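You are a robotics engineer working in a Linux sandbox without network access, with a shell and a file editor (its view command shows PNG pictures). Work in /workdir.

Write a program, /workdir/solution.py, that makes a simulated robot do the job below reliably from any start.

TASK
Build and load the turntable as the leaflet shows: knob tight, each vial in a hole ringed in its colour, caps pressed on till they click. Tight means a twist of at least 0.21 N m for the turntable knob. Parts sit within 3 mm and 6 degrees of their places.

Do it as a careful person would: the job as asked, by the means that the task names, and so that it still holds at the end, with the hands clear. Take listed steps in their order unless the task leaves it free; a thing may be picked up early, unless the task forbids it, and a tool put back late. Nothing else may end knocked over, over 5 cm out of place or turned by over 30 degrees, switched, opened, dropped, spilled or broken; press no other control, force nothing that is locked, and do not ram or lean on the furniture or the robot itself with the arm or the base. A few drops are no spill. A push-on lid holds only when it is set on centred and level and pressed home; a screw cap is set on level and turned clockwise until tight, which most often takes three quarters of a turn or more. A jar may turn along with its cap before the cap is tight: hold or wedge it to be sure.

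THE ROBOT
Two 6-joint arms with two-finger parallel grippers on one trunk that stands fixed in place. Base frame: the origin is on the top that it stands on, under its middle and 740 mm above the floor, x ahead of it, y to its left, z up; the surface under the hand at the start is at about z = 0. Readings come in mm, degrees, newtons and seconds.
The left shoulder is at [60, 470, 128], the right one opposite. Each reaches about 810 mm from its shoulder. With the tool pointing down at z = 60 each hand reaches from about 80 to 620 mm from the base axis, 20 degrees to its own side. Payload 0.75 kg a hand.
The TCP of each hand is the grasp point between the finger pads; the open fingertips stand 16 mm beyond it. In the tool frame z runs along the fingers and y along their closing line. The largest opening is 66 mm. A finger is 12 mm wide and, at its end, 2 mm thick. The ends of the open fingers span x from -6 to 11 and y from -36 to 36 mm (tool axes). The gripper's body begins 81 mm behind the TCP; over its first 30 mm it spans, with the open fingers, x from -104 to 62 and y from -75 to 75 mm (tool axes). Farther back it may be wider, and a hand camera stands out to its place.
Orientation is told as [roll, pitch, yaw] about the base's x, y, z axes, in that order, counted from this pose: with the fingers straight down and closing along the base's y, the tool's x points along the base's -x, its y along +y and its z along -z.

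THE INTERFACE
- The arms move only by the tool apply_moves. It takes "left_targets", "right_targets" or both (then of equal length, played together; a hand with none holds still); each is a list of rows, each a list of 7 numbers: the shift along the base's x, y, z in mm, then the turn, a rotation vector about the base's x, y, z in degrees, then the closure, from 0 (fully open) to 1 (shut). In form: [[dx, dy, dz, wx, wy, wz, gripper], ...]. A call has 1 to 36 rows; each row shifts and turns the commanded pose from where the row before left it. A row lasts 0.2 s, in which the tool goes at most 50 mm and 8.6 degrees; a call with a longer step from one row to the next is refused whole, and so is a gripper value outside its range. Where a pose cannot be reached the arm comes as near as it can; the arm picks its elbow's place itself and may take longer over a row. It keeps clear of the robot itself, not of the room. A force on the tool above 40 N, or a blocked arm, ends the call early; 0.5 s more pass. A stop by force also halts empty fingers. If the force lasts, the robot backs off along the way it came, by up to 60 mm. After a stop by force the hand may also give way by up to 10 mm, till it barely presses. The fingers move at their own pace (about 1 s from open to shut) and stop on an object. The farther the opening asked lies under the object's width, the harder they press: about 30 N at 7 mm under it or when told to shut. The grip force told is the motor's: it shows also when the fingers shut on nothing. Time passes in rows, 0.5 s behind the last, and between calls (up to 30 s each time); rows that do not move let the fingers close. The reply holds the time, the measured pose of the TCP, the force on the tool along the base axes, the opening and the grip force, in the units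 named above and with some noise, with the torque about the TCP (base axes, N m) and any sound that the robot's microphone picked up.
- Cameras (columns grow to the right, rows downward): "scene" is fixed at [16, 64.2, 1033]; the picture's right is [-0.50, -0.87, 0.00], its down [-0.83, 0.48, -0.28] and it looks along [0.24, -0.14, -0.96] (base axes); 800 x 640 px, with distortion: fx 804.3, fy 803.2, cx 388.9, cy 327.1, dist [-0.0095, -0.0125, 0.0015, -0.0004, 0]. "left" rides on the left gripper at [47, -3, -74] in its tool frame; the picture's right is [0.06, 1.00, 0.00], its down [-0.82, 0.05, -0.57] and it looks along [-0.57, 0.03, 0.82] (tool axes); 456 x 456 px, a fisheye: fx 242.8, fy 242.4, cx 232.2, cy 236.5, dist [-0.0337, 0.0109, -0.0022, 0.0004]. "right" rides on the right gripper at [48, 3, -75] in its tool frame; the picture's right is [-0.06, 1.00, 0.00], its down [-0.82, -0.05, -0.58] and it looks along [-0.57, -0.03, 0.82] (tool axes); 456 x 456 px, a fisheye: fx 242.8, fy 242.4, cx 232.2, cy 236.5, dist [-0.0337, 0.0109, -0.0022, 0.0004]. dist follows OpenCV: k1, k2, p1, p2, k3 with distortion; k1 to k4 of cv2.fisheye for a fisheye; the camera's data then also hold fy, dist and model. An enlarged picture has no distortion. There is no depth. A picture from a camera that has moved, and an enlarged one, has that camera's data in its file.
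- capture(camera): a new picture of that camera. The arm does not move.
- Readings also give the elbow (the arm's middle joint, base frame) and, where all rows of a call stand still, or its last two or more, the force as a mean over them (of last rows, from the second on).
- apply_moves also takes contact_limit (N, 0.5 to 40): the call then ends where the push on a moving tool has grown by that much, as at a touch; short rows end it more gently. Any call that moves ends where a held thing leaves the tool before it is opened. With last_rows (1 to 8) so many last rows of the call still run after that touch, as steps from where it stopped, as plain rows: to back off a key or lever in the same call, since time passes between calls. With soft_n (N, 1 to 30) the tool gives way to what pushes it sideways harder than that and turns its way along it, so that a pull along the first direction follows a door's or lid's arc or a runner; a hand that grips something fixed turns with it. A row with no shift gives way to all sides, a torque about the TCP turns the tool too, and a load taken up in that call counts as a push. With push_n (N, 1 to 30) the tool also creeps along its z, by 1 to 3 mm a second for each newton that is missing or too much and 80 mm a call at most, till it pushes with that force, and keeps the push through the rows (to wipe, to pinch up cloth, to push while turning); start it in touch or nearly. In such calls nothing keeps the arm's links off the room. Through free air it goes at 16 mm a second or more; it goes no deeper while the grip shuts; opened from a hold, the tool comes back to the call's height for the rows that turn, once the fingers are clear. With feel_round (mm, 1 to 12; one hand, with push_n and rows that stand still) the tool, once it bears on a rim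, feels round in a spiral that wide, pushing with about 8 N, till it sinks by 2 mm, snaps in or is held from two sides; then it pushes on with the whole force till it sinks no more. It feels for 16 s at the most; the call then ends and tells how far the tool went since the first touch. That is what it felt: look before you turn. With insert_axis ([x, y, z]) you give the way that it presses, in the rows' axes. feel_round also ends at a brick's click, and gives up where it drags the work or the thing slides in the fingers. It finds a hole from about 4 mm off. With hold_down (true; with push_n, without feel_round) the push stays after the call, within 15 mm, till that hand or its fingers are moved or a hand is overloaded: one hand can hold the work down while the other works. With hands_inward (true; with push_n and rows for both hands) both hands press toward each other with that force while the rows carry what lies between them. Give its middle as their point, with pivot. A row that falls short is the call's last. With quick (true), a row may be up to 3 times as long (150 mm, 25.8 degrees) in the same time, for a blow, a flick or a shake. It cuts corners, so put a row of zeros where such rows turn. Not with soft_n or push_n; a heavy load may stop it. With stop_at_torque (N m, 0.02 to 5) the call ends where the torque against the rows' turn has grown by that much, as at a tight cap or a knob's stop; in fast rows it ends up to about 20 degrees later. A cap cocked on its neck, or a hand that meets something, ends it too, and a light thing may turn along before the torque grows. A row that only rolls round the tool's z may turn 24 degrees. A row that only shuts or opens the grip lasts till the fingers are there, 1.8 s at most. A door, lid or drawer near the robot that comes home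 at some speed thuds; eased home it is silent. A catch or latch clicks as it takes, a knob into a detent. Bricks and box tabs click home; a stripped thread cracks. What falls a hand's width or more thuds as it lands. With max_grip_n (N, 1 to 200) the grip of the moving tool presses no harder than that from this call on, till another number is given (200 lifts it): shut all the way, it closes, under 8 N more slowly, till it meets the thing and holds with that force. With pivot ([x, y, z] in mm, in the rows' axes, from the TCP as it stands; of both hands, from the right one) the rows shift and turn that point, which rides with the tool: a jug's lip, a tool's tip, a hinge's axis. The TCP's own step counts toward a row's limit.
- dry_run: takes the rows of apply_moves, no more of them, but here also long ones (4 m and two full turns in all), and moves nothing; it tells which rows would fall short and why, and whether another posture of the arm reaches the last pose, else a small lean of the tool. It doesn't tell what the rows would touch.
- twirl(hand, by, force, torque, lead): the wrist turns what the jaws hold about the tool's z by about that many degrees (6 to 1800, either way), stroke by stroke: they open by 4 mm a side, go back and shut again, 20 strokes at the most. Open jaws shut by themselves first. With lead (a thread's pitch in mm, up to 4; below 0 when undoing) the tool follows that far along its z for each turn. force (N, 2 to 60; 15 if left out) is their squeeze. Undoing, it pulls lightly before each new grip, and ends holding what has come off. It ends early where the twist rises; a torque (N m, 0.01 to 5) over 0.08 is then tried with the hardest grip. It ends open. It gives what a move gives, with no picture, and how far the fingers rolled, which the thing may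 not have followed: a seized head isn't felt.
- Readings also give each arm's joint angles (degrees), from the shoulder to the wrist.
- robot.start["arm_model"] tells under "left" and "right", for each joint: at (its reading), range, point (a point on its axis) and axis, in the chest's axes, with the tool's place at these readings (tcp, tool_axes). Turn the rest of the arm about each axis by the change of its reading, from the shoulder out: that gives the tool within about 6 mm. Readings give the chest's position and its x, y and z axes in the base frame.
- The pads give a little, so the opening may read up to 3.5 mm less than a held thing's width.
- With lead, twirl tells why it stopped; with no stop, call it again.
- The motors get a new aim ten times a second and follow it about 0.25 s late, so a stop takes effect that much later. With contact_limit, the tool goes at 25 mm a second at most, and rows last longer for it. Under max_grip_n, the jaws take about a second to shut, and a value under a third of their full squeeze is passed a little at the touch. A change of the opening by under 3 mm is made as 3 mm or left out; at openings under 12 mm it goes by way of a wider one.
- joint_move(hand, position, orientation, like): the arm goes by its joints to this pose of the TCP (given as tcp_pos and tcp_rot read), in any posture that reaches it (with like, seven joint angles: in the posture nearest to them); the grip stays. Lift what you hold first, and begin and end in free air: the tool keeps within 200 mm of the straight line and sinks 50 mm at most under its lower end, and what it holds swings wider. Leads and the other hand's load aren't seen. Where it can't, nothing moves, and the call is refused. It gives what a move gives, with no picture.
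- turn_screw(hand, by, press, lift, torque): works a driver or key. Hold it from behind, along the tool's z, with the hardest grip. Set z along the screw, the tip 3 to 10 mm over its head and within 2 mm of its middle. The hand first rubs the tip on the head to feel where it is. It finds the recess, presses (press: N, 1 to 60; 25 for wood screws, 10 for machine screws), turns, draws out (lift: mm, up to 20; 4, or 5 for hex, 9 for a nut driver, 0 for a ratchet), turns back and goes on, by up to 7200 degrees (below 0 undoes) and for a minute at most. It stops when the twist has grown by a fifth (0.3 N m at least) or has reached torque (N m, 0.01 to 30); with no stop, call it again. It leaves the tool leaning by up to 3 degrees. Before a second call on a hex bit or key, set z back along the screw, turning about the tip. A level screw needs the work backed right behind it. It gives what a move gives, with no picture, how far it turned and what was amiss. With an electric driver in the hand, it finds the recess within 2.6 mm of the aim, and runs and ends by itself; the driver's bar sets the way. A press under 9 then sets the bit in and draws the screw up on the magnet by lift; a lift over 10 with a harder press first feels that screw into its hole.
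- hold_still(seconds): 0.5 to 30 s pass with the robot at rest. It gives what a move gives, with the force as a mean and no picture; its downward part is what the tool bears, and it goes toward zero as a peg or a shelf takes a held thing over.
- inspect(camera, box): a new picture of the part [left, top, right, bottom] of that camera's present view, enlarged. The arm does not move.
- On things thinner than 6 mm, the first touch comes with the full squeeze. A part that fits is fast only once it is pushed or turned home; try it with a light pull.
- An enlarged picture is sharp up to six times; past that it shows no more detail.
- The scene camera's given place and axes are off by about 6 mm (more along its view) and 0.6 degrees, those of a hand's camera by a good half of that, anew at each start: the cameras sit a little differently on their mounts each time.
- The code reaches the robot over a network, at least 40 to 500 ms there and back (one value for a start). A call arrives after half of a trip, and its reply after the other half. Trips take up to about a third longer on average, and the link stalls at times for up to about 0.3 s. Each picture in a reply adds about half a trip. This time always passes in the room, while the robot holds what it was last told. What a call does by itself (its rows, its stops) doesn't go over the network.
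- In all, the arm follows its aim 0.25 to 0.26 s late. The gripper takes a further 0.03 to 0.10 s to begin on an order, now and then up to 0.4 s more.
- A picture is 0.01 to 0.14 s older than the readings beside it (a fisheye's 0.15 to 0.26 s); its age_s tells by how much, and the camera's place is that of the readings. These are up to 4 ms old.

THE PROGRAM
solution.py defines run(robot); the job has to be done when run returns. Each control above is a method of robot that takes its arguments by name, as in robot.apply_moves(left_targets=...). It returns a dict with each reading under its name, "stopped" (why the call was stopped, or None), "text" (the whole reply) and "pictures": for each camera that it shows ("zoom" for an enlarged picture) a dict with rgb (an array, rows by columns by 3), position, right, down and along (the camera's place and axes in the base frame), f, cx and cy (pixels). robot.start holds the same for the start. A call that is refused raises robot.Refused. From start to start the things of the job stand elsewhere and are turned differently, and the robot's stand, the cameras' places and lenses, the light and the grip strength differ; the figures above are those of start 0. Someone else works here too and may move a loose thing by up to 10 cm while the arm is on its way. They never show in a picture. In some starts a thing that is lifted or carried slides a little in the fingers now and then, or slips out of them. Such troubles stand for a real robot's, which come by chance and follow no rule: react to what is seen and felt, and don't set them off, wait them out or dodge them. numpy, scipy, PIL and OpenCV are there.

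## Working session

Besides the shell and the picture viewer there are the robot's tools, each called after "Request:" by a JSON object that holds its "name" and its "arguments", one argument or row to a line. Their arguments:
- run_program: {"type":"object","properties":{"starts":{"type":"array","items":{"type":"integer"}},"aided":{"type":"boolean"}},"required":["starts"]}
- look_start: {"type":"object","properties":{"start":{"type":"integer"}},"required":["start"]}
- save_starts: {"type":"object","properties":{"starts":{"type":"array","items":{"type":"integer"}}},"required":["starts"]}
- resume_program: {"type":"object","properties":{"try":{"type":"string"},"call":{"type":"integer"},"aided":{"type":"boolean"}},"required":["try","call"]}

Start 0 reads:
t: 0.0
left_tcp_pos: [342.2, 85.2, 218.1]
left_tcp_rot: [0.9, 0.5, -0.3]
left_contact_force: [0.3, -0.9, 0.2]
left_wrist_torque: [-0.01, 0.0, 0.0]
left_finger_gap: 66.0
left_grasp_force: 0.1
left_joint angles: [53.8, 25.8, 0.0, 55.5, -0.1, 99.8, 53.4]
left_elbow: [169.0, 321.9, 372.1]
right_tcp_pos: [313.4, -161.7, 219.6]
right_tcp_rot: [-0.7, 0.6, 0.3]
right_contact_force: [0.1, 1.1, -0.2]
right_wrist_torque: [0.01, 0.01, 0.02]
right_finger_gap: 66.0
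right_grasp_force: 0.0
right_joint angles: [50.6, 8.3, 0.0, 81.2, 0.0, 91.5, 50.2]
right_elbow: [125.1, -390.8, 416.1]
chest position: [0.0, 0.2, 128.1]
chest axes: [[1.0, 0.0, 0.0], [0.0, 1.0, 0.0], [0.0, 0.0, 1.0]]
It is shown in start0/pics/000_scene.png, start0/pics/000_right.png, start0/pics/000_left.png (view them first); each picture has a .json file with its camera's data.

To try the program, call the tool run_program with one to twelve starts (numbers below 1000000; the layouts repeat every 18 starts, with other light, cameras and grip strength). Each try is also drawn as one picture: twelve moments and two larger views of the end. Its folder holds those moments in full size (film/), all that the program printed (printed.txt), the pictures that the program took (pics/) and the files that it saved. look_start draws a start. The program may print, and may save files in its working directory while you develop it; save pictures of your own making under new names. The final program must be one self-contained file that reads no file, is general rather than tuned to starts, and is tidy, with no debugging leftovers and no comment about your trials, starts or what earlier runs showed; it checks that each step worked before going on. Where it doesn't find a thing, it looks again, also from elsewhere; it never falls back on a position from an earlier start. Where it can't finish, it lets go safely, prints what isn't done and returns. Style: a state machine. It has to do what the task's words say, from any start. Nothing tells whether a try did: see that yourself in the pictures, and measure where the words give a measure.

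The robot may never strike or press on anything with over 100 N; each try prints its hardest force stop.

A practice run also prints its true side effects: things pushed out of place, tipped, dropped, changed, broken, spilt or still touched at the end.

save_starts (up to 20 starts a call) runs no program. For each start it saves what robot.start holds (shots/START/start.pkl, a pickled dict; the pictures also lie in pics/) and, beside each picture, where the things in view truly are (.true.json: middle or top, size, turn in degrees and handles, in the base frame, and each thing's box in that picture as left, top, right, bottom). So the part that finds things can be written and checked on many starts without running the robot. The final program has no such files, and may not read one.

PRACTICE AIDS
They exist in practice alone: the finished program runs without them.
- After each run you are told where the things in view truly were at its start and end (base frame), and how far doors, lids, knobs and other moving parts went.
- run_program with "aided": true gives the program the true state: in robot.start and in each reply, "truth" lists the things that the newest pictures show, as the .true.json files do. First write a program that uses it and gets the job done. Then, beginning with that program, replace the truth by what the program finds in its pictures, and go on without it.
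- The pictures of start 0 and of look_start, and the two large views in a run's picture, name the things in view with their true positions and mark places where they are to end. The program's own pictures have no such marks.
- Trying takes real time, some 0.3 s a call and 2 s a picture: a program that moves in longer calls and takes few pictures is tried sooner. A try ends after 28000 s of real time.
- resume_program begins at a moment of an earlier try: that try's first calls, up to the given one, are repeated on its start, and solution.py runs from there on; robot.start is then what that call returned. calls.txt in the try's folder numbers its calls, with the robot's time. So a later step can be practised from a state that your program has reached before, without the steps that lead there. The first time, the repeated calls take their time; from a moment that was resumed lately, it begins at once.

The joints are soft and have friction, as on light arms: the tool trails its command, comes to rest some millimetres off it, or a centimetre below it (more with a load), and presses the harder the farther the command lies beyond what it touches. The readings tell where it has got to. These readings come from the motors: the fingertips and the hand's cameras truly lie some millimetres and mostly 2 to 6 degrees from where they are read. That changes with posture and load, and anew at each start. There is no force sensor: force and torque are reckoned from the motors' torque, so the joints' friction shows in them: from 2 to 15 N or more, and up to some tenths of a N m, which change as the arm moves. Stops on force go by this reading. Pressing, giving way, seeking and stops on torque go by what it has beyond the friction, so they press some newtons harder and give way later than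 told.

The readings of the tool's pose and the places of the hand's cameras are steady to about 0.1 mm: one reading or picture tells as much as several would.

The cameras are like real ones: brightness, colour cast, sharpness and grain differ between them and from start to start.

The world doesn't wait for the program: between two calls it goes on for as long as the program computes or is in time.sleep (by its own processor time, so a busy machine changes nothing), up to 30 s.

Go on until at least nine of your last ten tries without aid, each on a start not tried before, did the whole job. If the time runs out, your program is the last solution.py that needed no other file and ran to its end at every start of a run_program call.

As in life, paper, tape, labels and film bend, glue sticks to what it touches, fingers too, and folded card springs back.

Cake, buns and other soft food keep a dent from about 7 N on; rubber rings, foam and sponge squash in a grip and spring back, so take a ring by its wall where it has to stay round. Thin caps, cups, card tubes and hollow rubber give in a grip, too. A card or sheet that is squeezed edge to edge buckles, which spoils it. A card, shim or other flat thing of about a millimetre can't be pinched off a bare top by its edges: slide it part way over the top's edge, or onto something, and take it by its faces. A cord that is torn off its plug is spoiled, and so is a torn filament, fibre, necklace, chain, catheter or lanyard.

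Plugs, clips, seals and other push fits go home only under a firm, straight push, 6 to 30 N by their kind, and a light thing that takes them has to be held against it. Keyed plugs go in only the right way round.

```bash
cd /workdir; ls -laR . | head -50; for f in start0/pics/*.json; do echo $f; cat $f; echo; done; nproc; free -g; python3 -V; pip list 2>/dev/null
```

```text
.:
total 16
drwxr-xr-x  4 agent agent 4096 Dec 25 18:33 .
drwxr-xr-x 22 root  root  4096 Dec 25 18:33 ..
drwxr-xr-x  2 agent agent 4096 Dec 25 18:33 pics
drwxr-xr-x  3 agent agent 4096 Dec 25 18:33 start0

./pics:
total 8
drwxr-xr-x 2 agent agent 4096 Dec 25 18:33 .
drwxr-xr-x 4 agent agent 4096 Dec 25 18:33 ..

./start0:
total 12
drwxr-xr-x 3 agent agent 4096 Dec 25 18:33 .
drwxr-xr-x 4 agent agent 4096 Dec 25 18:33 ..
drwxr-xr-x 2 agent agent 4096 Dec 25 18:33 pics

./start0/pics:
total 1272
drwxr-xr-x 2 agent agent   4096 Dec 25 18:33 .
drwxr-xr-x 3 agent agent   4096 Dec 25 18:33 ..
-rw-r--r-- 1 agent agent    269 Jan  1  1970 000_left.json
-rw-r--r-- 1 agent agent 325958 Jan  1  1970 000_left.png
-rw-r--r-- 1 agent agent    275 Jan  1  1970 000_right.json
-rw-r--r-- 1 agent agent 259556 Jan  1  1970 000_right.png
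-rw-r--r-- 1 agent agent    274 Jan  1  1970 000_scene.json
-rw-r--r-- 1 agent agent 690707 Jan  1  1970 000_scene.png
start0/pics/000_left.json
{"position": [295.5, 82.3, 293.7], "right": [-0.055, 0.9984, 0.0161], "down": [0.822, 0.0361, 0.5684], "along": [0.5669, 0.0444, -0.8226], "f": 242.8, "cx": 232.2, "cy": 236.5, "fy": 242.4, "dist": [-0.0337, 0.0109, -0.0022, 0.0004], "model": "fisheye", "age_s": 0.229}
start0/pics/000_right.json
{"position": [264.4, -159.2, 295.2], "right": [0.0545, 0.9984, -0.0126], "down": [0.8225, -0.0378, 0.5674], "along": [0.5661, -0.0413, -0.8232], "f": 242.8, "cx": 232.2, "cy": 236.5, "fy": 242.4, "dist": [-0.0337, 0.0109, -0.0022, 0.0004], "model": "fisheye", "age_s": 0.222}
start0/pics/000_scene.json
{"position": [16.0, 64.2, 1033.0], "right": [-0.4962, -0.8682, 0.0], "down": [-0.8343, 0.4769, -0.2765], "along": [0.2401, -0.1372, -0.961], "f": 804.3, "cx": 388.9, "cy": 327.1, "fy": 803.2, "dist": [-0.0095, -0.0125, 0.0015, -0.0004, 0], "model": "radial", "age_s": 0.028}
2
               total        used        free      shared  buff/cache   available
Mem:               3           0           3           0           0           3
Swap:              0           0           0
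Python 3.13.15
```

View /workdir/start0/pics/000_scene.png

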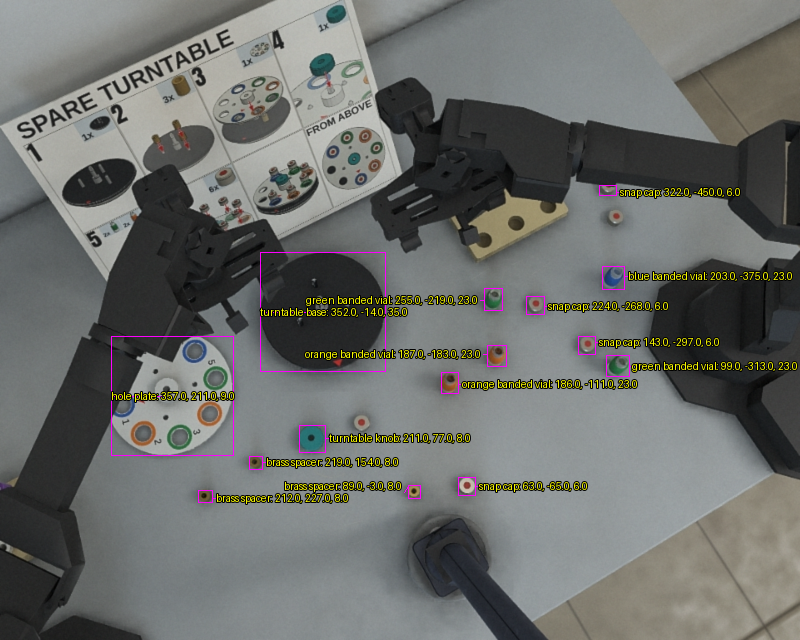

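View /workdir/start0/pics/000_right.png

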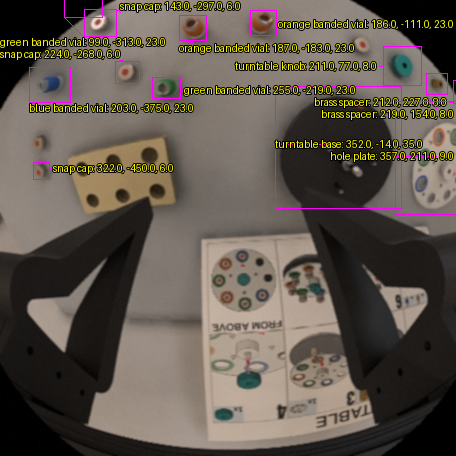

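View /workdir/start0/pics/000_left.png

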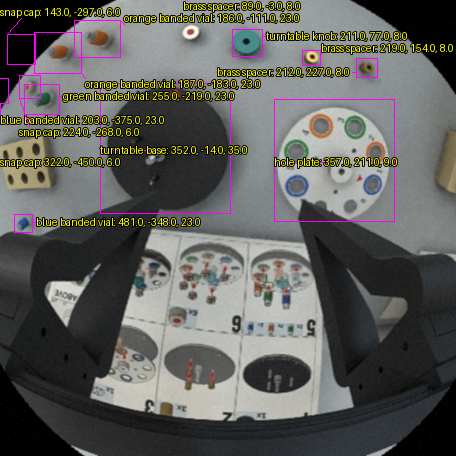

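Request:
{"name": "save_starts", "arguments": {
  "starts": [0,1,2,3,4,5,6,7,8,9,10,11,12,13,14,15,16,17]
}}

```text
shots/0: start.pkl, pics/000_scene.true.json, pics/000_right.true.json, pics/000_left.true.json
shots/1: start.pkl, pics/000_scene.true.json, pics/000_right.true.json, pics/000_left.true.json
shots/2: start.pkl, pics/000_scene.true.json, pics/000_right.true.json, pics/000_left.true.json
shots/3: start.pkl, pics/000_scene.true.json, pics/000_right.true.json, pics/000_left.true.json
shots/4: start.pkl, pics/000_scene.true.json, pics/000_right.true.json, pics/000_left.true.json
shots/5: start.pkl, pics/000_scene.true.json, pics/000_right.true.json, pics/000_left.true.json
shots/6: start.pkl, pics/000_scene.true.json, pics/000_right.true.json, pics/000_left.true.json
shots/7: start.pkl, pics/000_scene.true.json, pics/000_right.true.json, pics/000_left.true.json
shots/8: start.pkl, pics/000_scene.true.json, pics/000_right.true.json, pics/000_left.true.json
shots/9: start.pkl, pics/000_scene.true.json, pics/000_right.true.json, pics/000_left.true.json
shots/10: start.pkl, pics/000_scene.true.json, pics/000_right.true.json, pics/000_left.true.json
shots/11: start.pkl, pics/000_scene.true.json, pics/000_right.true.json, pics/000_left.true.json
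shots/12: start.pkl, pics/000_scene.true.json, pics/000_right.true.json, pics/000_left.true.json
shots/13: start.pkl, pics/000_scene.true.json, pics/000_right.true.json, pics/000_left.true.json
shots/14: start.pkl, pics/000_scene.true.json, pics/000_right.true.json, pics/000_left.true.json
shots/15: start.pkl, pics/000_scene.true.json, pics/000_right.true.json, pics/000_left.true.json
shots/16: start.pkl, pics/000_scene.true.json, pics/000_right.true.json, pics/000_left.true.json
shots/17: start.pkl, pics/000_scene.true.json, pics/000_right.true.json, pics/000_left.true.json
```

```bash
cd /workdir; ls -R shots | head -40; python3 -c "
import numpy, scipy, cv2, PIL
print(numpy.__version__, scipy.__version__, cv2.__version__, PIL.__version__)
import importlib
for m in ['matplotlib','sklearn','torch','numba','skimage','mujoco']:
    try:
        importlib.import_module(m); print(m,'ok')
    except Exception as e: print(m,'no')
"; which gcc g++ cc
```

```text
shots:
0
1
10
11
12
13
14
15
16
17
2
3
4
5
6
7
8
9

shots/0:
pics
start.pkl

shots/0/pics:
000_left.json
000_left.png
000_left.true.json
000_right.json
000_right.png
000_right.true.json
000_scene.json
000_scene.png
000_scene.true.json

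shots/1:
pics
start.pkl

shots/1/pics:
2.3.5 1.16.1 4.12.0 12.3.0
matplotlib no
sklearn no
torch no
numba no
skimage no
mujoco okwhich: no gcc in (/usr/local/sbin:/usr/local/bin:/usr/sbin:/usr/bin:/sbin:/bin)
which: no g++ in (/usr/local/sbin:/usr/local/bin:/usr/sbin:/usr/bin:/sbin:/bin)
which: no cc in (/usr/local/sbin:/usr/local/bin:/usr/sbin:/usr/bin:/sbin:/bin)
```

```bash
cd /workdir; cat shots/0/pics/000_scene.true.json; echo; python3 -c "
import pickle
d=pickle.load(open('shots/0/start.pkl','rb'))
for k,v in d.items():
    if k=='pictures':
        for c,p in v.items(): print(c,{a:(b.shape if hasattr(b,'shape') and b.size>10 else b) for a,b in p.items()})
    else: print(k,repr(v))
"
```

```text
{"time_s": 0.0, "things": [{"name": "turntable base", "centre": [352.0, -14.0, 35.0], "size": [164.0, 164.0, 69.0], "yaw": -102.0, "tilt": 0, "foot_top_z": [0.0, 69.0], "box": [260, 252, 385, 371]}, {"name": "brass spacer", "centre": [212.0, 227.0, 8.0], "size": [14.0, 14.0, 16.0], "yaw": -121.0, "tilt": 0, "foot_top_z": [0.0, 16.0], "box": [198, 490, 212, 502]}, {"name": "brass spacer", "centre": [219.0, 154.0, 8.0], "size": [14.0, 14.0, 16.0], "yaw": -11.0, "tilt": 0, "foot_top_z": [0.0, 16.0], "box": [249, 456, 262, 469]}, {"name": "brass spacer", "centre": [89.0, -3.0, 8.0], "size": [14.0, 14.0, 16.0], "yaw": -9.0, "tilt": 0, "foot_top_z": [0.0, 16.0], "box": [408, 485, 420, 498]}, {"name": "hole plate", "centre": [357.0, 211.0, 9.0], "size": [164.0, 164.0, 18.0], "yaw": 168.0, "tilt": 0, "foot_top_z": [0.0, 18.0], "box": [111, 336, 233, 455]}, {"name": "blue banded vial", "centre": [481.0, -348.0, 23.0], "size": [21.0, 21.0, 45.0], "yaw": -125.0, "tilt": 0, "foot_top_z": [0.0, 45.0]}, {"name": "orange banded vial", "centre": [186.0, -111.0, 23.0], "size": [21.0, 21.0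, 45.0], "yaw": -65.0, "tilt": 0, "foot_top_z": [0.0, 45.0], "box": [441, 372, 458, 393]}, {"name": "green banded vial", "centre": [99.0, -313.0, 23.0], "size": [21.0, 21.0, 45.0], "yaw": 150.0, "tilt": 0, "foot_top_z": [0.0, 45.0], "box": [606, 355, 629, 376]}, {"name": "orange banded vial", "centre": [187.0, -183.0, 23.0], "size": [21.0, 21.0, 45.0], "yaw": 112.0, "tilt": 0, "foot_top_z": [0.0, 45.0], "box": [487, 345, 506, 366]}, {"name": "green banded vial", "centre": [255.0, -219.0, 23.0], "size": [21.0, 21.0, 45.0], "yaw": 102.0, "tilt": 0, "foot_top_z": [0.0, 45.0], "box": [484, 288, 502, 310]}, {"name": "blue banded vial", "centre": [203.0, -375.0, 23.0], "size": [21.0, 21.0, 45.0], "yaw": 137.0, "tilt": 0, "foot_top_z": [0.0, 45.0], "box": [602, 266, 624, 289]}, {"name": "turntable knob", "centre": [211.0, 77.0, 8.0], "size": [32.0, 30.0, 16.0], "yaw": 159.0, "tilt": 0, "foot_top_z": [0.0, 16.0], "box": [299, 425, 325, 452]}, {"name": "snap cap", "centre": [224.0, -268.0, 6.0], "size": [20.0, 20.0, 13.0], "yaw": -34.0, "tilt": 0, "foot_top_z": [0.0, 13.0], "box": [526, 296, 544, 314]}, {"name": "snap cap", "centre": [143.0, -297.0, 6.0], "size": [20.0, 20.0, 13.0], "yaw": -138.0, "tilt": 0, "foot_top_z": [0.0, 13.0], "box": [578, 336, 595, 354]}, {"name": "snap cap", "centre": [322.0, -450.0, 6.0], "size": [20.0, 20.0, 13.0], "yaw": -2.0, "tilt": 0, "foot_top_z": [0.0, 13.0], "box": [599, 185, 616, 195]}, {"name": "snap cap", "centre": [63.0, -65.0, 6.0], "size": [20.0, 20.0, 13.0], "yaw": -33.0, "tilt": 0, "foot_top_z": [0.0, 13.0], "box": [458, 477, 475, 495]}]}
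stopped None
text 't: 0.0\nleft_tcp_pos: [342.2, 85.2, 218.1]\nleft_tcp_rot: [0.9, 0.5, -0.3]\nleft_contact_force: [0.3, -0.9, 0.2]\nleft_wrist_torque: [-0.01, 0.0, 0.0]\nleft_finger_gap: 66.0\nleft_grasp_force: 0.1\nleft_joint angles: [53.8, 25.8, 0.0, 55.5, -0.1, 99.8, 53.4]\nleft_elbow: [169.0, 321.9, 372.1]\nright_tcp_pos: [313.4, -161.7, 219.6]\nright_tcp_rot: [-0.7, 0.6, 0.3]\nright_contact_force: [0.1, 1.1, -0.2]\nright_wrist_torque: [0.01, 0.01, 0.02]\nright_finger_gap: 66.0\nright_grasp_force: 0.0\nright_joint angles: [50.6, 8.3, 0.0, 81.2, 0.0, 91.5, 50.2]\nright_elbow: [125.1, -390.8, 416.1]\nchest position: [0.0, 0.2, 128.1]\nchest axes: [[1.0, 0.0, 0.0], [0.0, 1.0, 0.0], [0.0, 0.0, 1.0]]'
t 0.0
left_tcp_pos [342.2, 85.2, 218.1]
left_tcp_rot [0.9, 0.5, -0.3]
left_contact_force [0.3, -0.9, 0.2]
left_wrist_torque [-0.01, 0.0, 0.0]
left_finger_gap 66.0
left_grasp_force 0.1
left_joint angles [53.8, 25.8, 0.0, 55.5, -0.1, 99.8, 53.4]
left_elbow [169.0, 321.9, 372.1]
right_tcp_pos [313.4, -161.7, 219.6]
right_tcp_rot [-0.7, 0.6, 0.3]
right_contact_force [0.1, 1.1, -0.2]
right_wrist_torque [0.01, 0.01, 0.02]
right_finger_gap 66.0
right_grasp_force 0.0
right_joint angles [50.6, 8.3, 0.0, 81.2, 0.0, 91.5, 50.2]
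right_elbow [125.1, -390.8, 416.1]
chest position [0.0, 0.2, 128.1]
chest axes [[1.0, 0.0, 0.0], [0.0, 1.0, 0.0], [0.0, 0.0, 1.0]]
scene {'position': array([  16. ,   64.2, 1033. ]), 'right': array([-0.4962, -0.8682,  0.    ]), 'down': array([-0.8343,  0.4769, -0.2765]), 'along': array([ 0.2401, -0.1372, -0.961 ]), 'f': 804.3, 'cx': 388.9, 'cy': 327.1, 'fy': 803.2, 'dist': array([-0.0095, -0.0125,  0.0015, -0.0004,  0.    ]), 'model': 'radial', 'age_s': 0.028, 'rgb': (640, 800, 3)}
right {'position': array([ 264.4, -159.2,  295.2]), 'right': array([ 0.0545,  0.9984, -0.0126]), 'down': array([ 0.8225, -0.0378,  0.5674]), 'along': array([ 0.5661, -0.0413, -0.8232]), 'f': 242.8, 'cx': 232.2, 'cy': 236.5, 'fy': 242.4, 'dist': array([-0.0337,  0.0109, -0.0022,  0.0004]), 'model': 'fisheye', 'age_s': 0.222, 'rgb': (456, 456, 3)}
left {'position': array([295.5,  82.3, 293.7]), 'right': array([-0.055 ,  0.9984,  0.0161]), 'down': array([0.822 , 0.0361, 0.5684]), 'along': array([ 0.5669,  0.0444, -0.8226]), 'f': 242.8, 'cx': 232.2, 'cy': 236.5, 'fy': 242.4, 'dist': array([-0.0337,  0.0109, -0.0022,  0.0004]), 'model': 'fisheye', 'age_s': 0.229, 'rgb': (456, 456, 3)}
arm_model {'left': {'at': [53.76, 25.77, 0.0, 55.47, -0.06, 99.82, 53.4], 'range': [[-175.0, 175.0], [-104.0, 70.0], [0.0, 0.0], [2.0, 178.0], [-175.0, 175.0], [-105.0, 126.0], [-175.0, 175.0]], 'point': [[60.0, 470.0, -48.0], [60.0, 470.0, 0.0], [60.0, 470.0, 0.0], [168.8, 321.6, 244.3], [285.7, 162.1, 274.8], [344.1, 82.4, 290.0], [343.1, 84.0, 185.3]], 'axis': [[0.0, 0.0, -1.0], [0.8065, 0.5912, 0.0], [0.0, 0.0, 0.0], [0.8065, 0.5912, 0.0], [-0.5843, 0.7971, -0.1523], [0.8064, 0.5914, 0.001], [0.0101, -0.0154, 0.9998]], 'slides': [False, False, False, False, False, False, False], 'tcp': [342.2, 85.5, 90.3], 'tool_axes':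 [[-0.9999, 0.0052, 0.0094], [0.0053, 0.9999, 0.0154], [-0.0093, 0.0154, -0.9998]]}, 'right': {'at': [50.56, 8.29, 0.0, 81.18, 0.03, 91.47, 50.23], 'range': [[-175.0, 175.0], [-104.0, 70.0], [0.0, 0.0], [2.0, 178.0], [-175.0, 175.0], [-105.0, 126.0], [-175.0, 175.0]], 'point': [[60.0, -470.0, -48.0], [60.0, -470.0, 0.0], [60.0, -470.0, 0.0], [124.9, -391.1, 288.3], [251.9, -236.6, 290.2], [315.5, -159.4, 291.1], [314.3, -160.7, 186.4]], 'axis': [[0.0, 0.0, 1.0], [-0.7723, 0.6352, 0.0], [0.0, 0.0, 0.0], [-0.7723, 0.6352, 0.0], [0.6352, 0.7723, 0.0092], [-0.7723, 0.6352, 0.0005], [-0.0109, -0.0124, -0.9999]], 'slides': [False, False, False, False, False, False, False], 'tcp': [313.4, -161.9, 91.4], 'tool_axes': [[-0.9999, -0.005, 0.0101], [-0.0051, 0.9999, -0.0123], [-0.0101, -0.0123, -0.9999]]}}
```

```bash
cd /workdir; mkdir -p v; python3 -c "
import cv2, numpy as np
for g in range(5):
    ims=[cv2.imread(f'shots/{s}/pics/000_scene.png') for s in range(g*4,min(18,g*4+4))]
    while len(ims)<4: ims.append(np.zeros_like(ims[0]))
    cv2.imwrite(f'v/sc{g}.png',np.vstack([np.hstack(ims[:2]),np.hstack(ims[2:])]))
"
```

```text
(no output)
```

View /workdir/v/sc0.png

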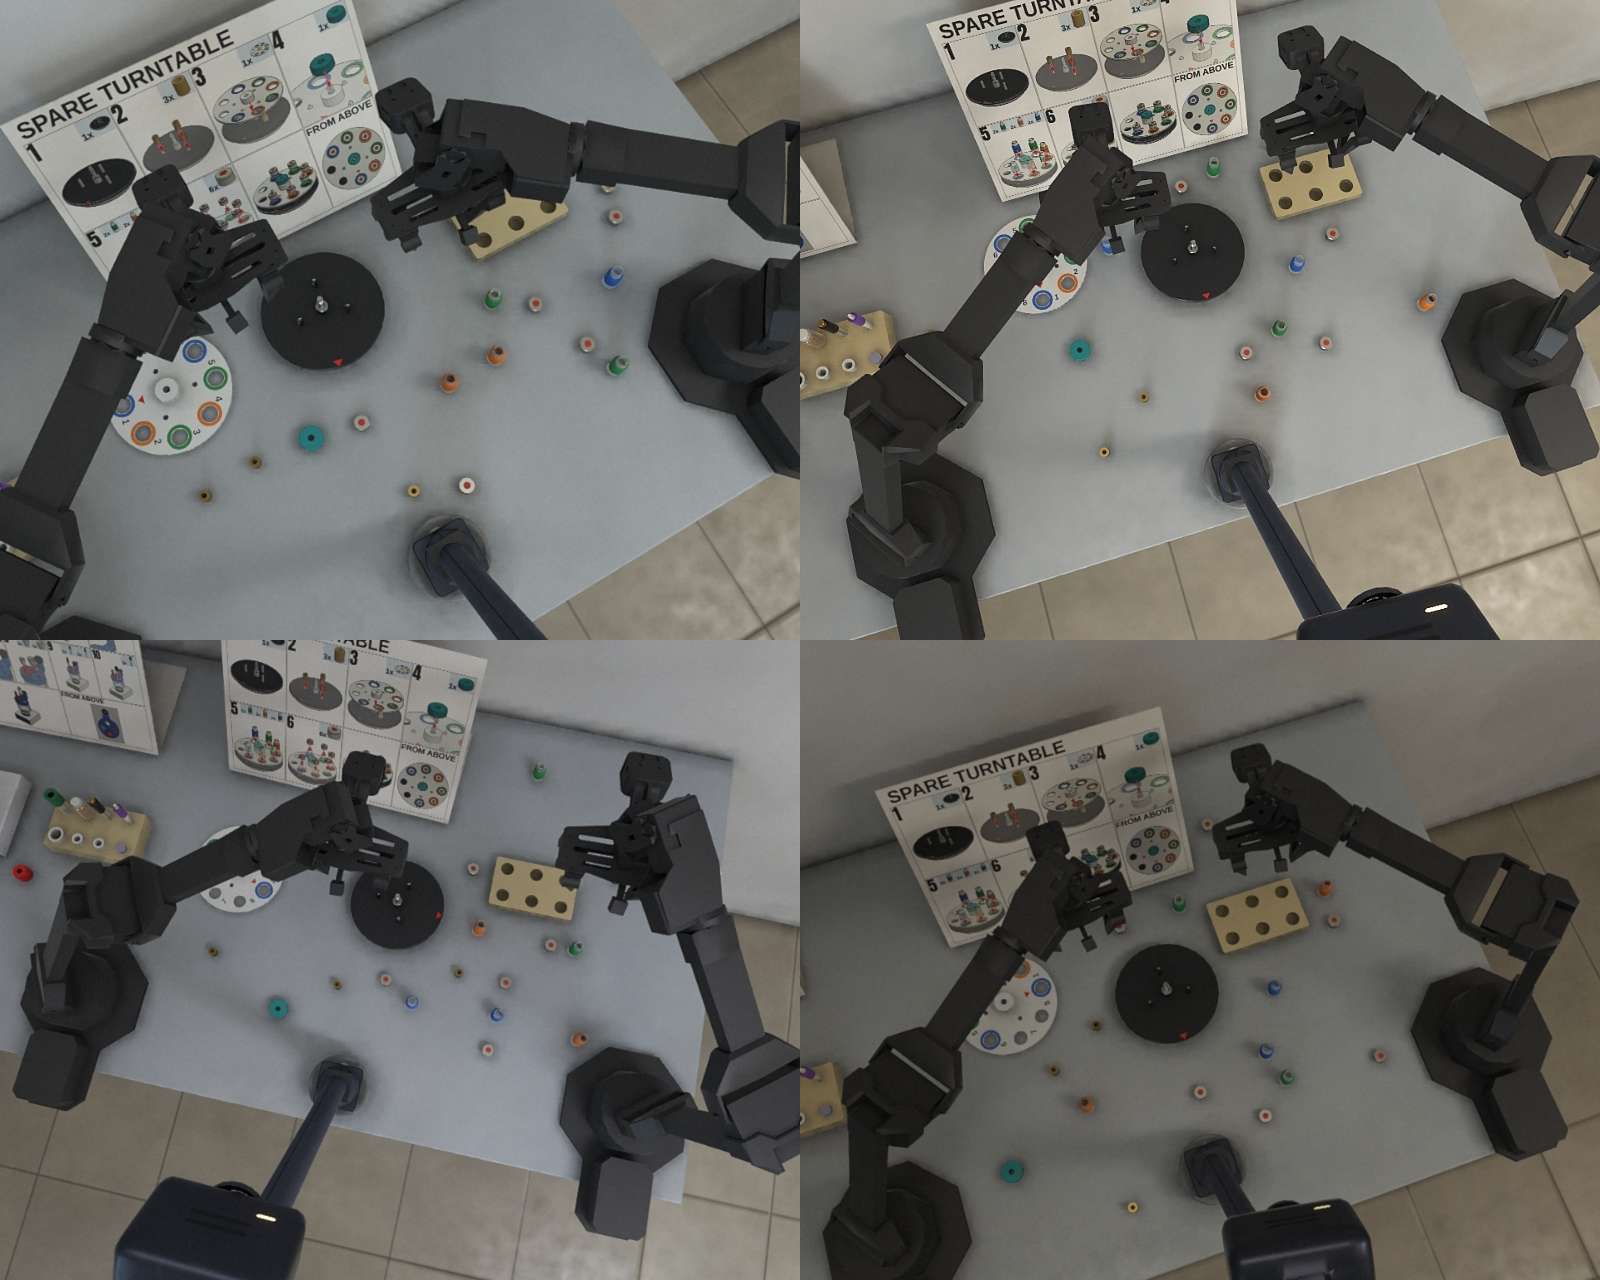

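View /workdir/v/sc1.png

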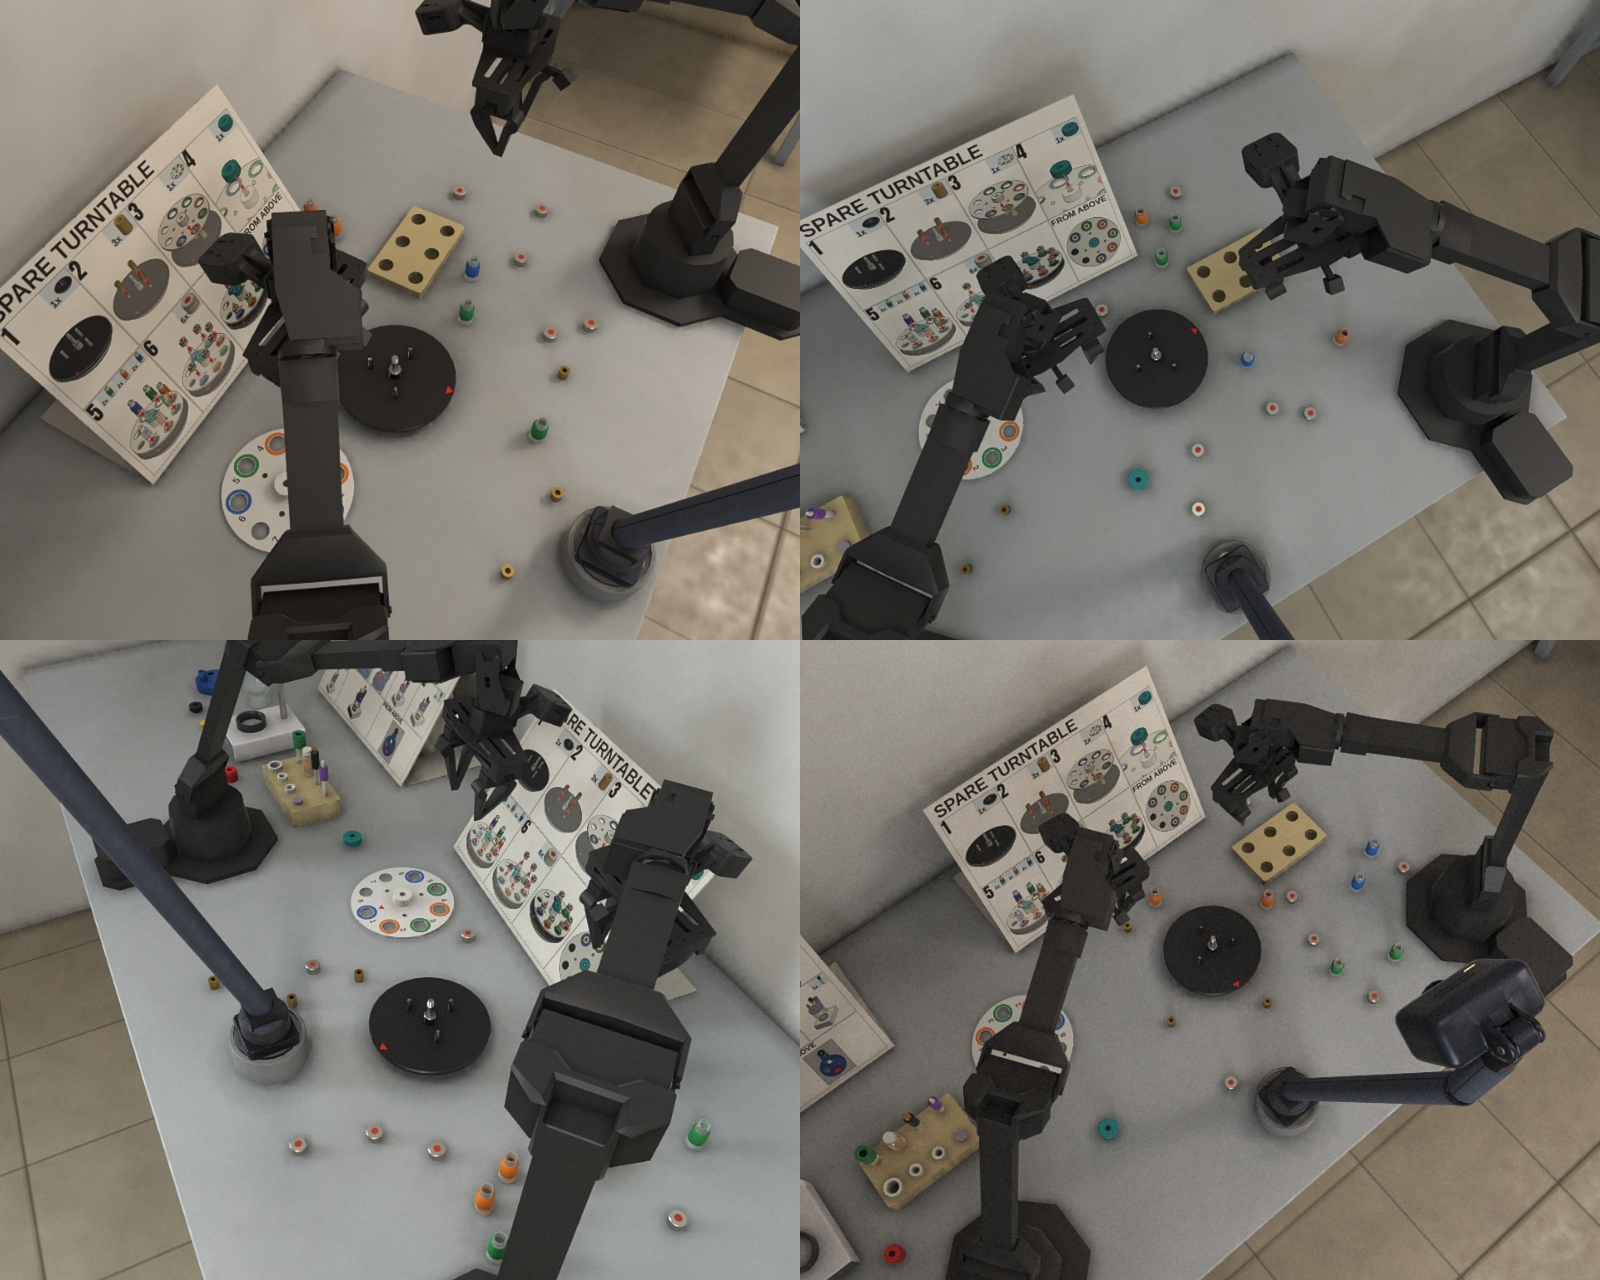

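```bash
cd /workdir; python3 -c "
import json,glob
for s in range(18):
    seen={}
    for c in ['scene','left','right']:
        for t in json.load(open(f'shots/{s}/pics/000_{c}.true.json'))['things']:
            seen[(t['name'],tuple(t['centre']))]=t
    cam=json.load(open(f'shots/{s}/pics/000_scene.json'))
    print(s,cam['position'],cam['f'],'; '.join(f\"{k[0].replace(' banded vial','').replace('turntable ','').replace('brass ','').replace('snap ','')} {int(k[1][0])},{int(k[1][1])}\"+(f\" y{int(t['yaw'])}\" if t['size'][0]>100 else '') for k,t in sorted(seen.items())))
"
```

```text
0 [16.0, 64.2, 1033.0] 804.3 blue 203,-375; blue 481,-348; spacer 89,-3; spacer 212,227; spacer 219,154; green 99,-313; green 255,-219; hole plate 357,211 y168; orange 186,-111; orange 187,-183; cap 63,-65; cap 143,-297; cap 224,-268; cap 322,-450; base 352,-14 y-102; knob 211,77
1 [12.8, 76.1, 1095.9] 706.4 blue 281,-187; blue 395,89; spacer 87,181; spacer 149,102; spacer 338,389; green 190,-128; green 474,-109; hole plate 406,209 y-94; orange 102,-71; orange 164,-362; cap 170,-68; cap 315,-260; cap 462,-51; cap 493,-215; base 347,-35 y-91; knob 247,176
2 [-0.9, -84.2, 1093.7] 644.3 blue 162,-86; blue 173,-231; spacer 166,45; spacer 178,270; spacer 232,-155; green 315,-344; green 631,-226; hole plate 337,268 y-29; orange 162,-374; orange 316,-174; cap 113,-229; cap 194,-34; cap 315,-302; cap 424,-143; base 328,-25 y-4; knob 104,134
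3 [-92.1, 68.1, 1329.9] 864.4 blue 142,-138; blue 233,-186; spacer -13,128; spacer 222,181; spacer 269,99; green 93,-155; green 418,-90; hole plate 352,225 y7; orange 154,149; orange 366,-326; cap 50,-104; cap 312,-321; cap 416,14; cap 544,-183; base 281,-23 y-88; knob 95,284
4 [96.7, 345.5, 885.3] 736.4 blue 318,-305; spacer 78,-45; spacer 93,71; spacer 135,-212; green 130,-110; green 291,-231; hole plate 374,106 y-89; orange 539,-276; orange 589,-287; cap 131,-306; cap 175,-263; cap 276,-475; cap 407,-447; cap 476,-49; base 330,-90 y-79; knob 217,228
5 [86.2, 26.9, 1045.8] 660.9 blue 269,-186; blue 355,-395; spacer 206,338; spacer 254,252; spacer 454,77; green 490,-154; green 535,-206; hole plate 397,245 y-172; orange 224,-338; orange 575,-161; cap 146,-228; cap 185,-46; cap 463,-24; cap 591,-238; base 343,-62 y7; knob 192,55
6 [-104.0, -618.9, 834.3] 758.7 blue 346,-113; blue 469,-244; spacer -34,148; spacer 55,68; spacer 159,70; green 131,-362; green 417,-348; hole plate 287,191 y-90; orange 147,-308; orange 191,-286; cap -17,-149; cap 73,-172; cap 106,117; cap 332,-417; base 206,-60 y-81; knob 276,365
7 [-159.1, 318.1, 1340.4] 864.4 blue 211,-353; blue 244,-419; spacer 145,-89; spacer 220,54; spacer 400,5; green 74,-311; green 117,-217; hole plate 346,261 y-3; orange 285,-210; orange 410,-64; cap 80,45; cap 182,-225; cap 184,-441; cap 467,-315; base 272,-77 y-98; knob 144,239
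8 [-56.6, -302.4, 1391.2] 807.8 blue 215,76; blue 487,-61; spacer 301,-243; spacer 388,60; spacer 411,104; green 207,-272; green 482,-203; hole plate 289,264 y-14; orange 48,-243; orange 62,-310; cap 112,-86; cap 285,-178; cap 303,-423; cap 463,83; base 350,-49 y-91; knob 130,91
9 [-139.5, 24.8, 1051.7] 651.4 blue 311,-201; blue 475,53; spacer 114,60; spacer 118,-52; spacer 121,112; green 156,-115; green 379,-424; hole plate 359,244 y88; orange 150,-159; orange 445,108; cap 156,-247; cap 261,-374; cap 318,-251; cap 556,-245; base 310,-17 y104; knob 231,135
10 [27.6, -238.4, 1098.8] 797.8 blue 491,-38; blue 579,-331; spacer 83,27; spacer 217,118; spacer 271,87; green 307,-400; green 322,-295; hole plate 405,126 y-98; orange 156,-157; orange 301,-476; cap 207,-269; cap 252,-432; cap 255,-318; cap 516,-403; base 350,-136 y-98; knob 246,33
11 [8.5, 4.6, 1037.8] 685.5 blue 330,-375; blue 416,-142; spacer 95,-52; spacer 96,305; spacer 416,-20; green 112,-108; green 554,-229; hole plate 366,192 y-59; orange 189,-335; orange 270,-301; cap 277,-227; cap 320,-256; cap 457,-14; cap 563,-343; base 274,-37 y7; knob 123,42
12 [-60.2, 606.1, 1132.9] 847.8 blue 145,-137; blue 305,-307; spacer 76,218; spacer 209,82; spacer 321,-244; green 260,-225; green 417,-358; hole plate 380,230 y172; orange 307,-381; orange 366,-436; cap 159,-256; cap 170,-25; cap 428,-143; cap 543,-294; base 355,5 y124; knob 193,184
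13 [-5.2, 50.8, 1061.6] 668.1 blue 157,-161; blue 199,-228; spacer 135,-19; spacer 148,-95; spacer 428,-2; green 441,-216; green 443,-138; hole plate 238,296 y-118; orange 194,-404; orange 200,-360; cap -18,-255; cap 249,-326; cap 250,106; cap 404,-367; base 288,-28 y-17; knob 201,145
14 [-358.6, -587.8, 452.3] 686.8 blue 107,-147; blue 321,-85; spacer 114,142; spacer 218,168; spacer 406,108; green 70,-211; green 209,-191; hole plate 249,293 y98; orange 261,-232; orange 464,-320; cap 262,-189; cap 284,-288; cap 422,155; cap 451,-265; base 281,36 y-100; knob 131,61
15 [-153.5, 166.0, 1439.6] 864.4 blue 219,-479; blue 466,-365; spacer 50,-119; spacer 112,213; spacer 137,56; green 93,-283; green 158,-50; hole plate 344,53 y-21; orange 205,-408; orange 445,-461; cap 129,-229; cap 182,42; cap 265,-409; cap 515,-369; base 316,-166 y178; knob 174,-149
16 [-114.8, 541.4, 924.3] 808.8 blue 479,-455; blue 499,15; spacer 79,109; spacer 414,-154; spacer 453,37; green 316,-283; green 566,-344; hole plate 357,221 y-52; orange 181,-171; orange 494,-242; cap 100,-149; cap 210,-292; cap 406,-442; cap 486,-71; base 305,-109 y-90; knob 177,76
17 [-34.1, 485.4, 999.9] 765.8 blue 189,-457; blue 302,-531; spacer 145,-58; spacer 184,-4; spacer 479,-48; green 189,-168; green 327,-358; hole plate 305,121 y-89; orange 188,-265; orange 261,-281; cap 281,-405; cap 463,-480; cap 538,-483; cap 577,-397; base 334,-139 y-80; knob 202,-80
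```

```bash
cd /workdir; python3 -c "
import cv2, numpy as np
ims=[cv2.resize(cv2.imread(f'shots/{s}/pics/000_scene.png'),(500,400),interpolation=cv2.INTER_AREA) for s in range(8,18)]
while len(ims)<12: ims.append(np.zeros_like(ims[0]))
cv2.imwrite(f'v/a.png',np.vstack([np.hstack(ims[i*4:i*4+4]) for i in range(3)]))
"
```

```text
(no output)
```

View /workdir/v/a.png

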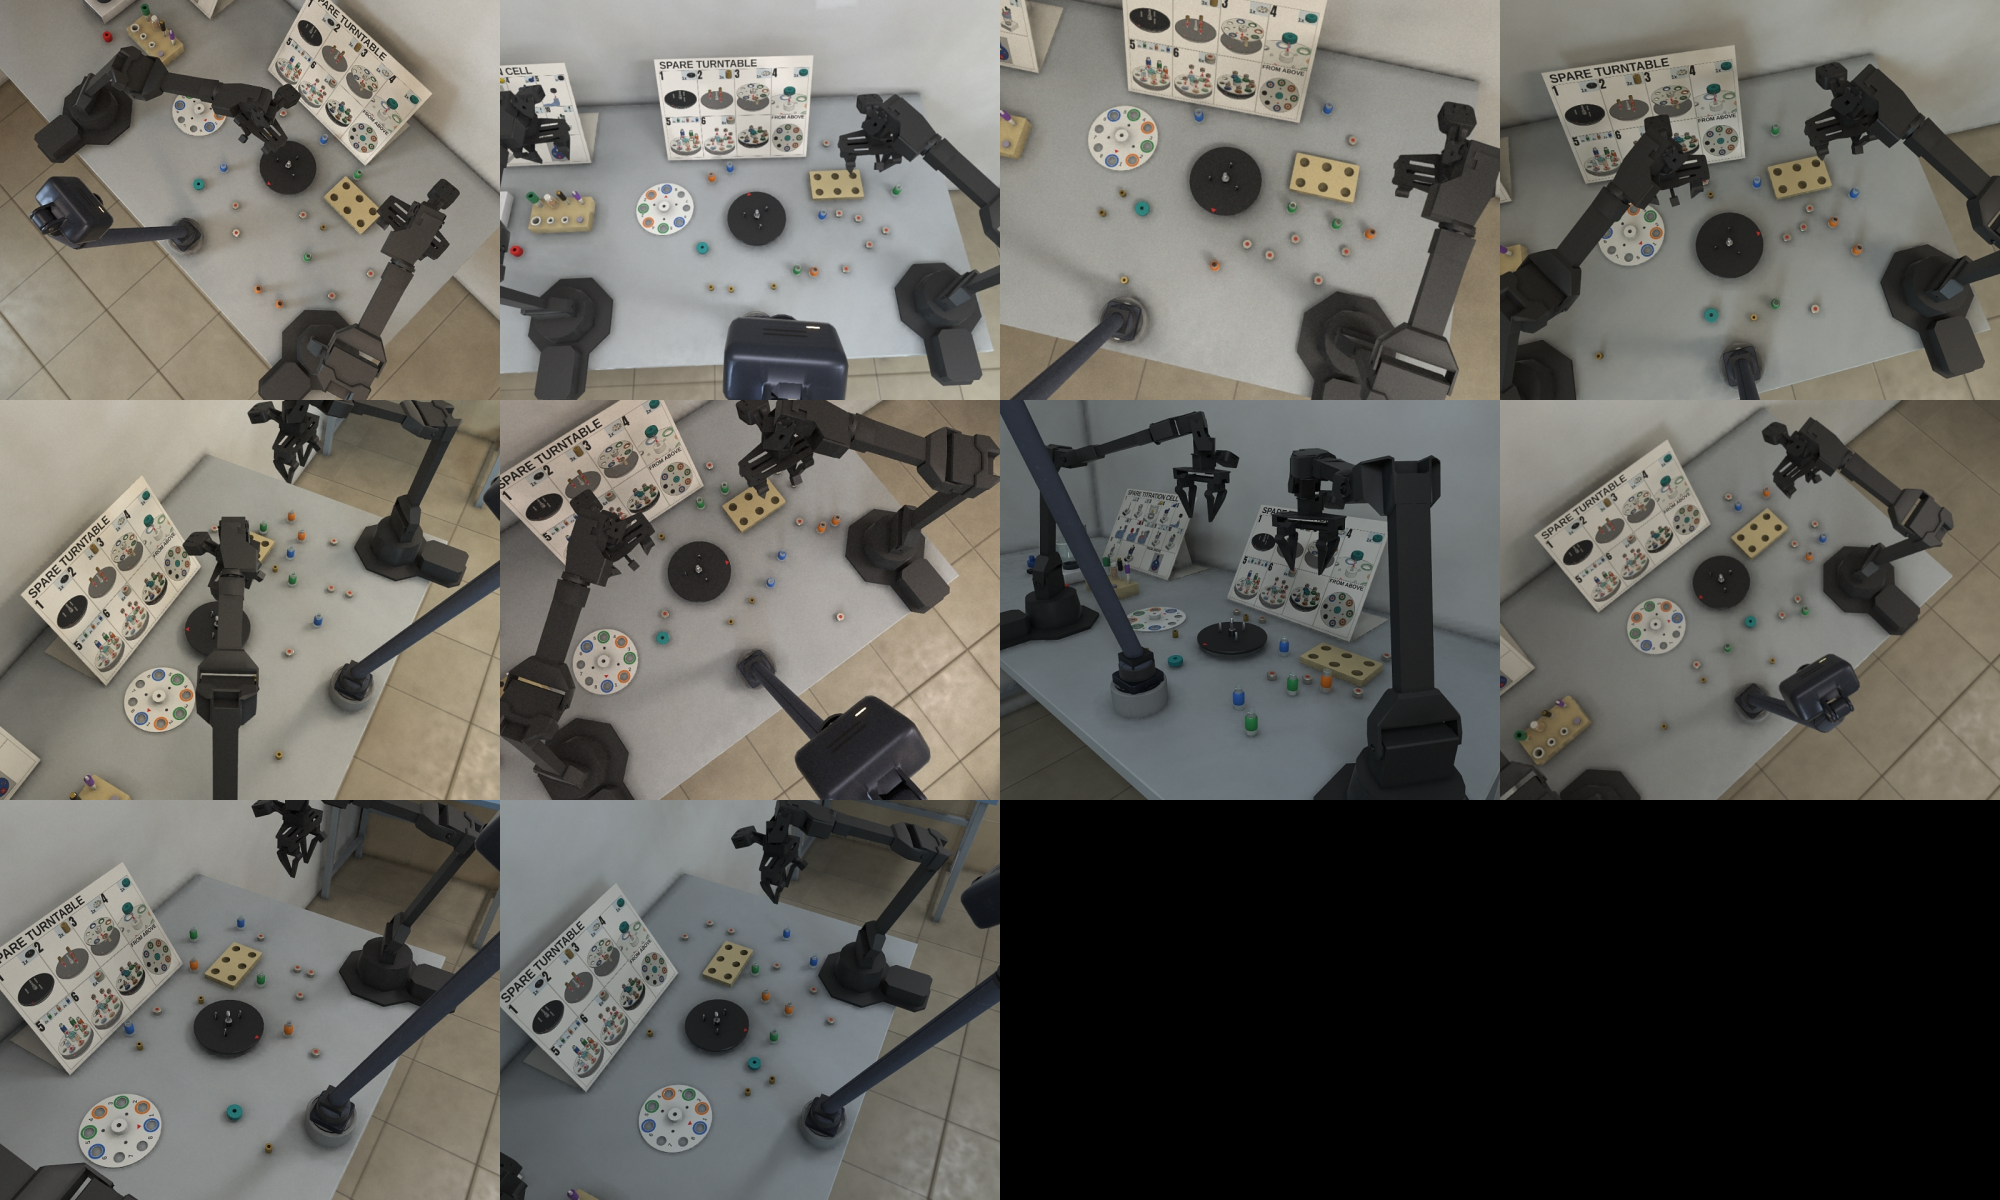

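```bash
cd /workdir; cat > solution.py <<'EOF'
import numpy as np, cv2, pickle
def run(robot):
    print(robot.start.keys())
    print([m for m in dir(robot) if not m.startswith('__')])
    st=robot.start
    p=st['pictures']['scene']
    def proj(P):
        d=np.array(P)-p['position']
        return p['cx']+p['f']*d@p['right']/(d@p['along']), p['cy']+p['f']*d@p['down']/(d@p['along'])
    n=0
    def z(P,r):
        u,v=proj(P)
        box=[int(max(0,u-r)),int(max(0,v-r)),int(min(800,u+r)),int(min(640,v+r))]
        try:
            q=robot.inspect(camera='scene',box=box)
            print(box,{k:(x.shape if k=='rgb' else x) for k,x in q['pictures']['zoom'].items()}, q['t'] if 't' in q else None)
        except Exception as e: print(e)
    for t in st['truth']:
        print(t)
    done=set()
    for t in st['truth']:
        if t['name'] in done: continue
        done.add(t['name'])
        z(t['centre'],70 if t['size'][0]>100 else 30)
    q=robot.inspect(camera='scene',box=[240,80,380,200])
    q=robot.inspect(camera='scene',box=[370,80,510,200])
    q=robot.inspect(camera='scene',box=[240,160,380,280])
    q=robot.inspect(camera='scene',box=[370,160,510,280])
    print(q['text'])
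EOF
```

```text
(no output)
```

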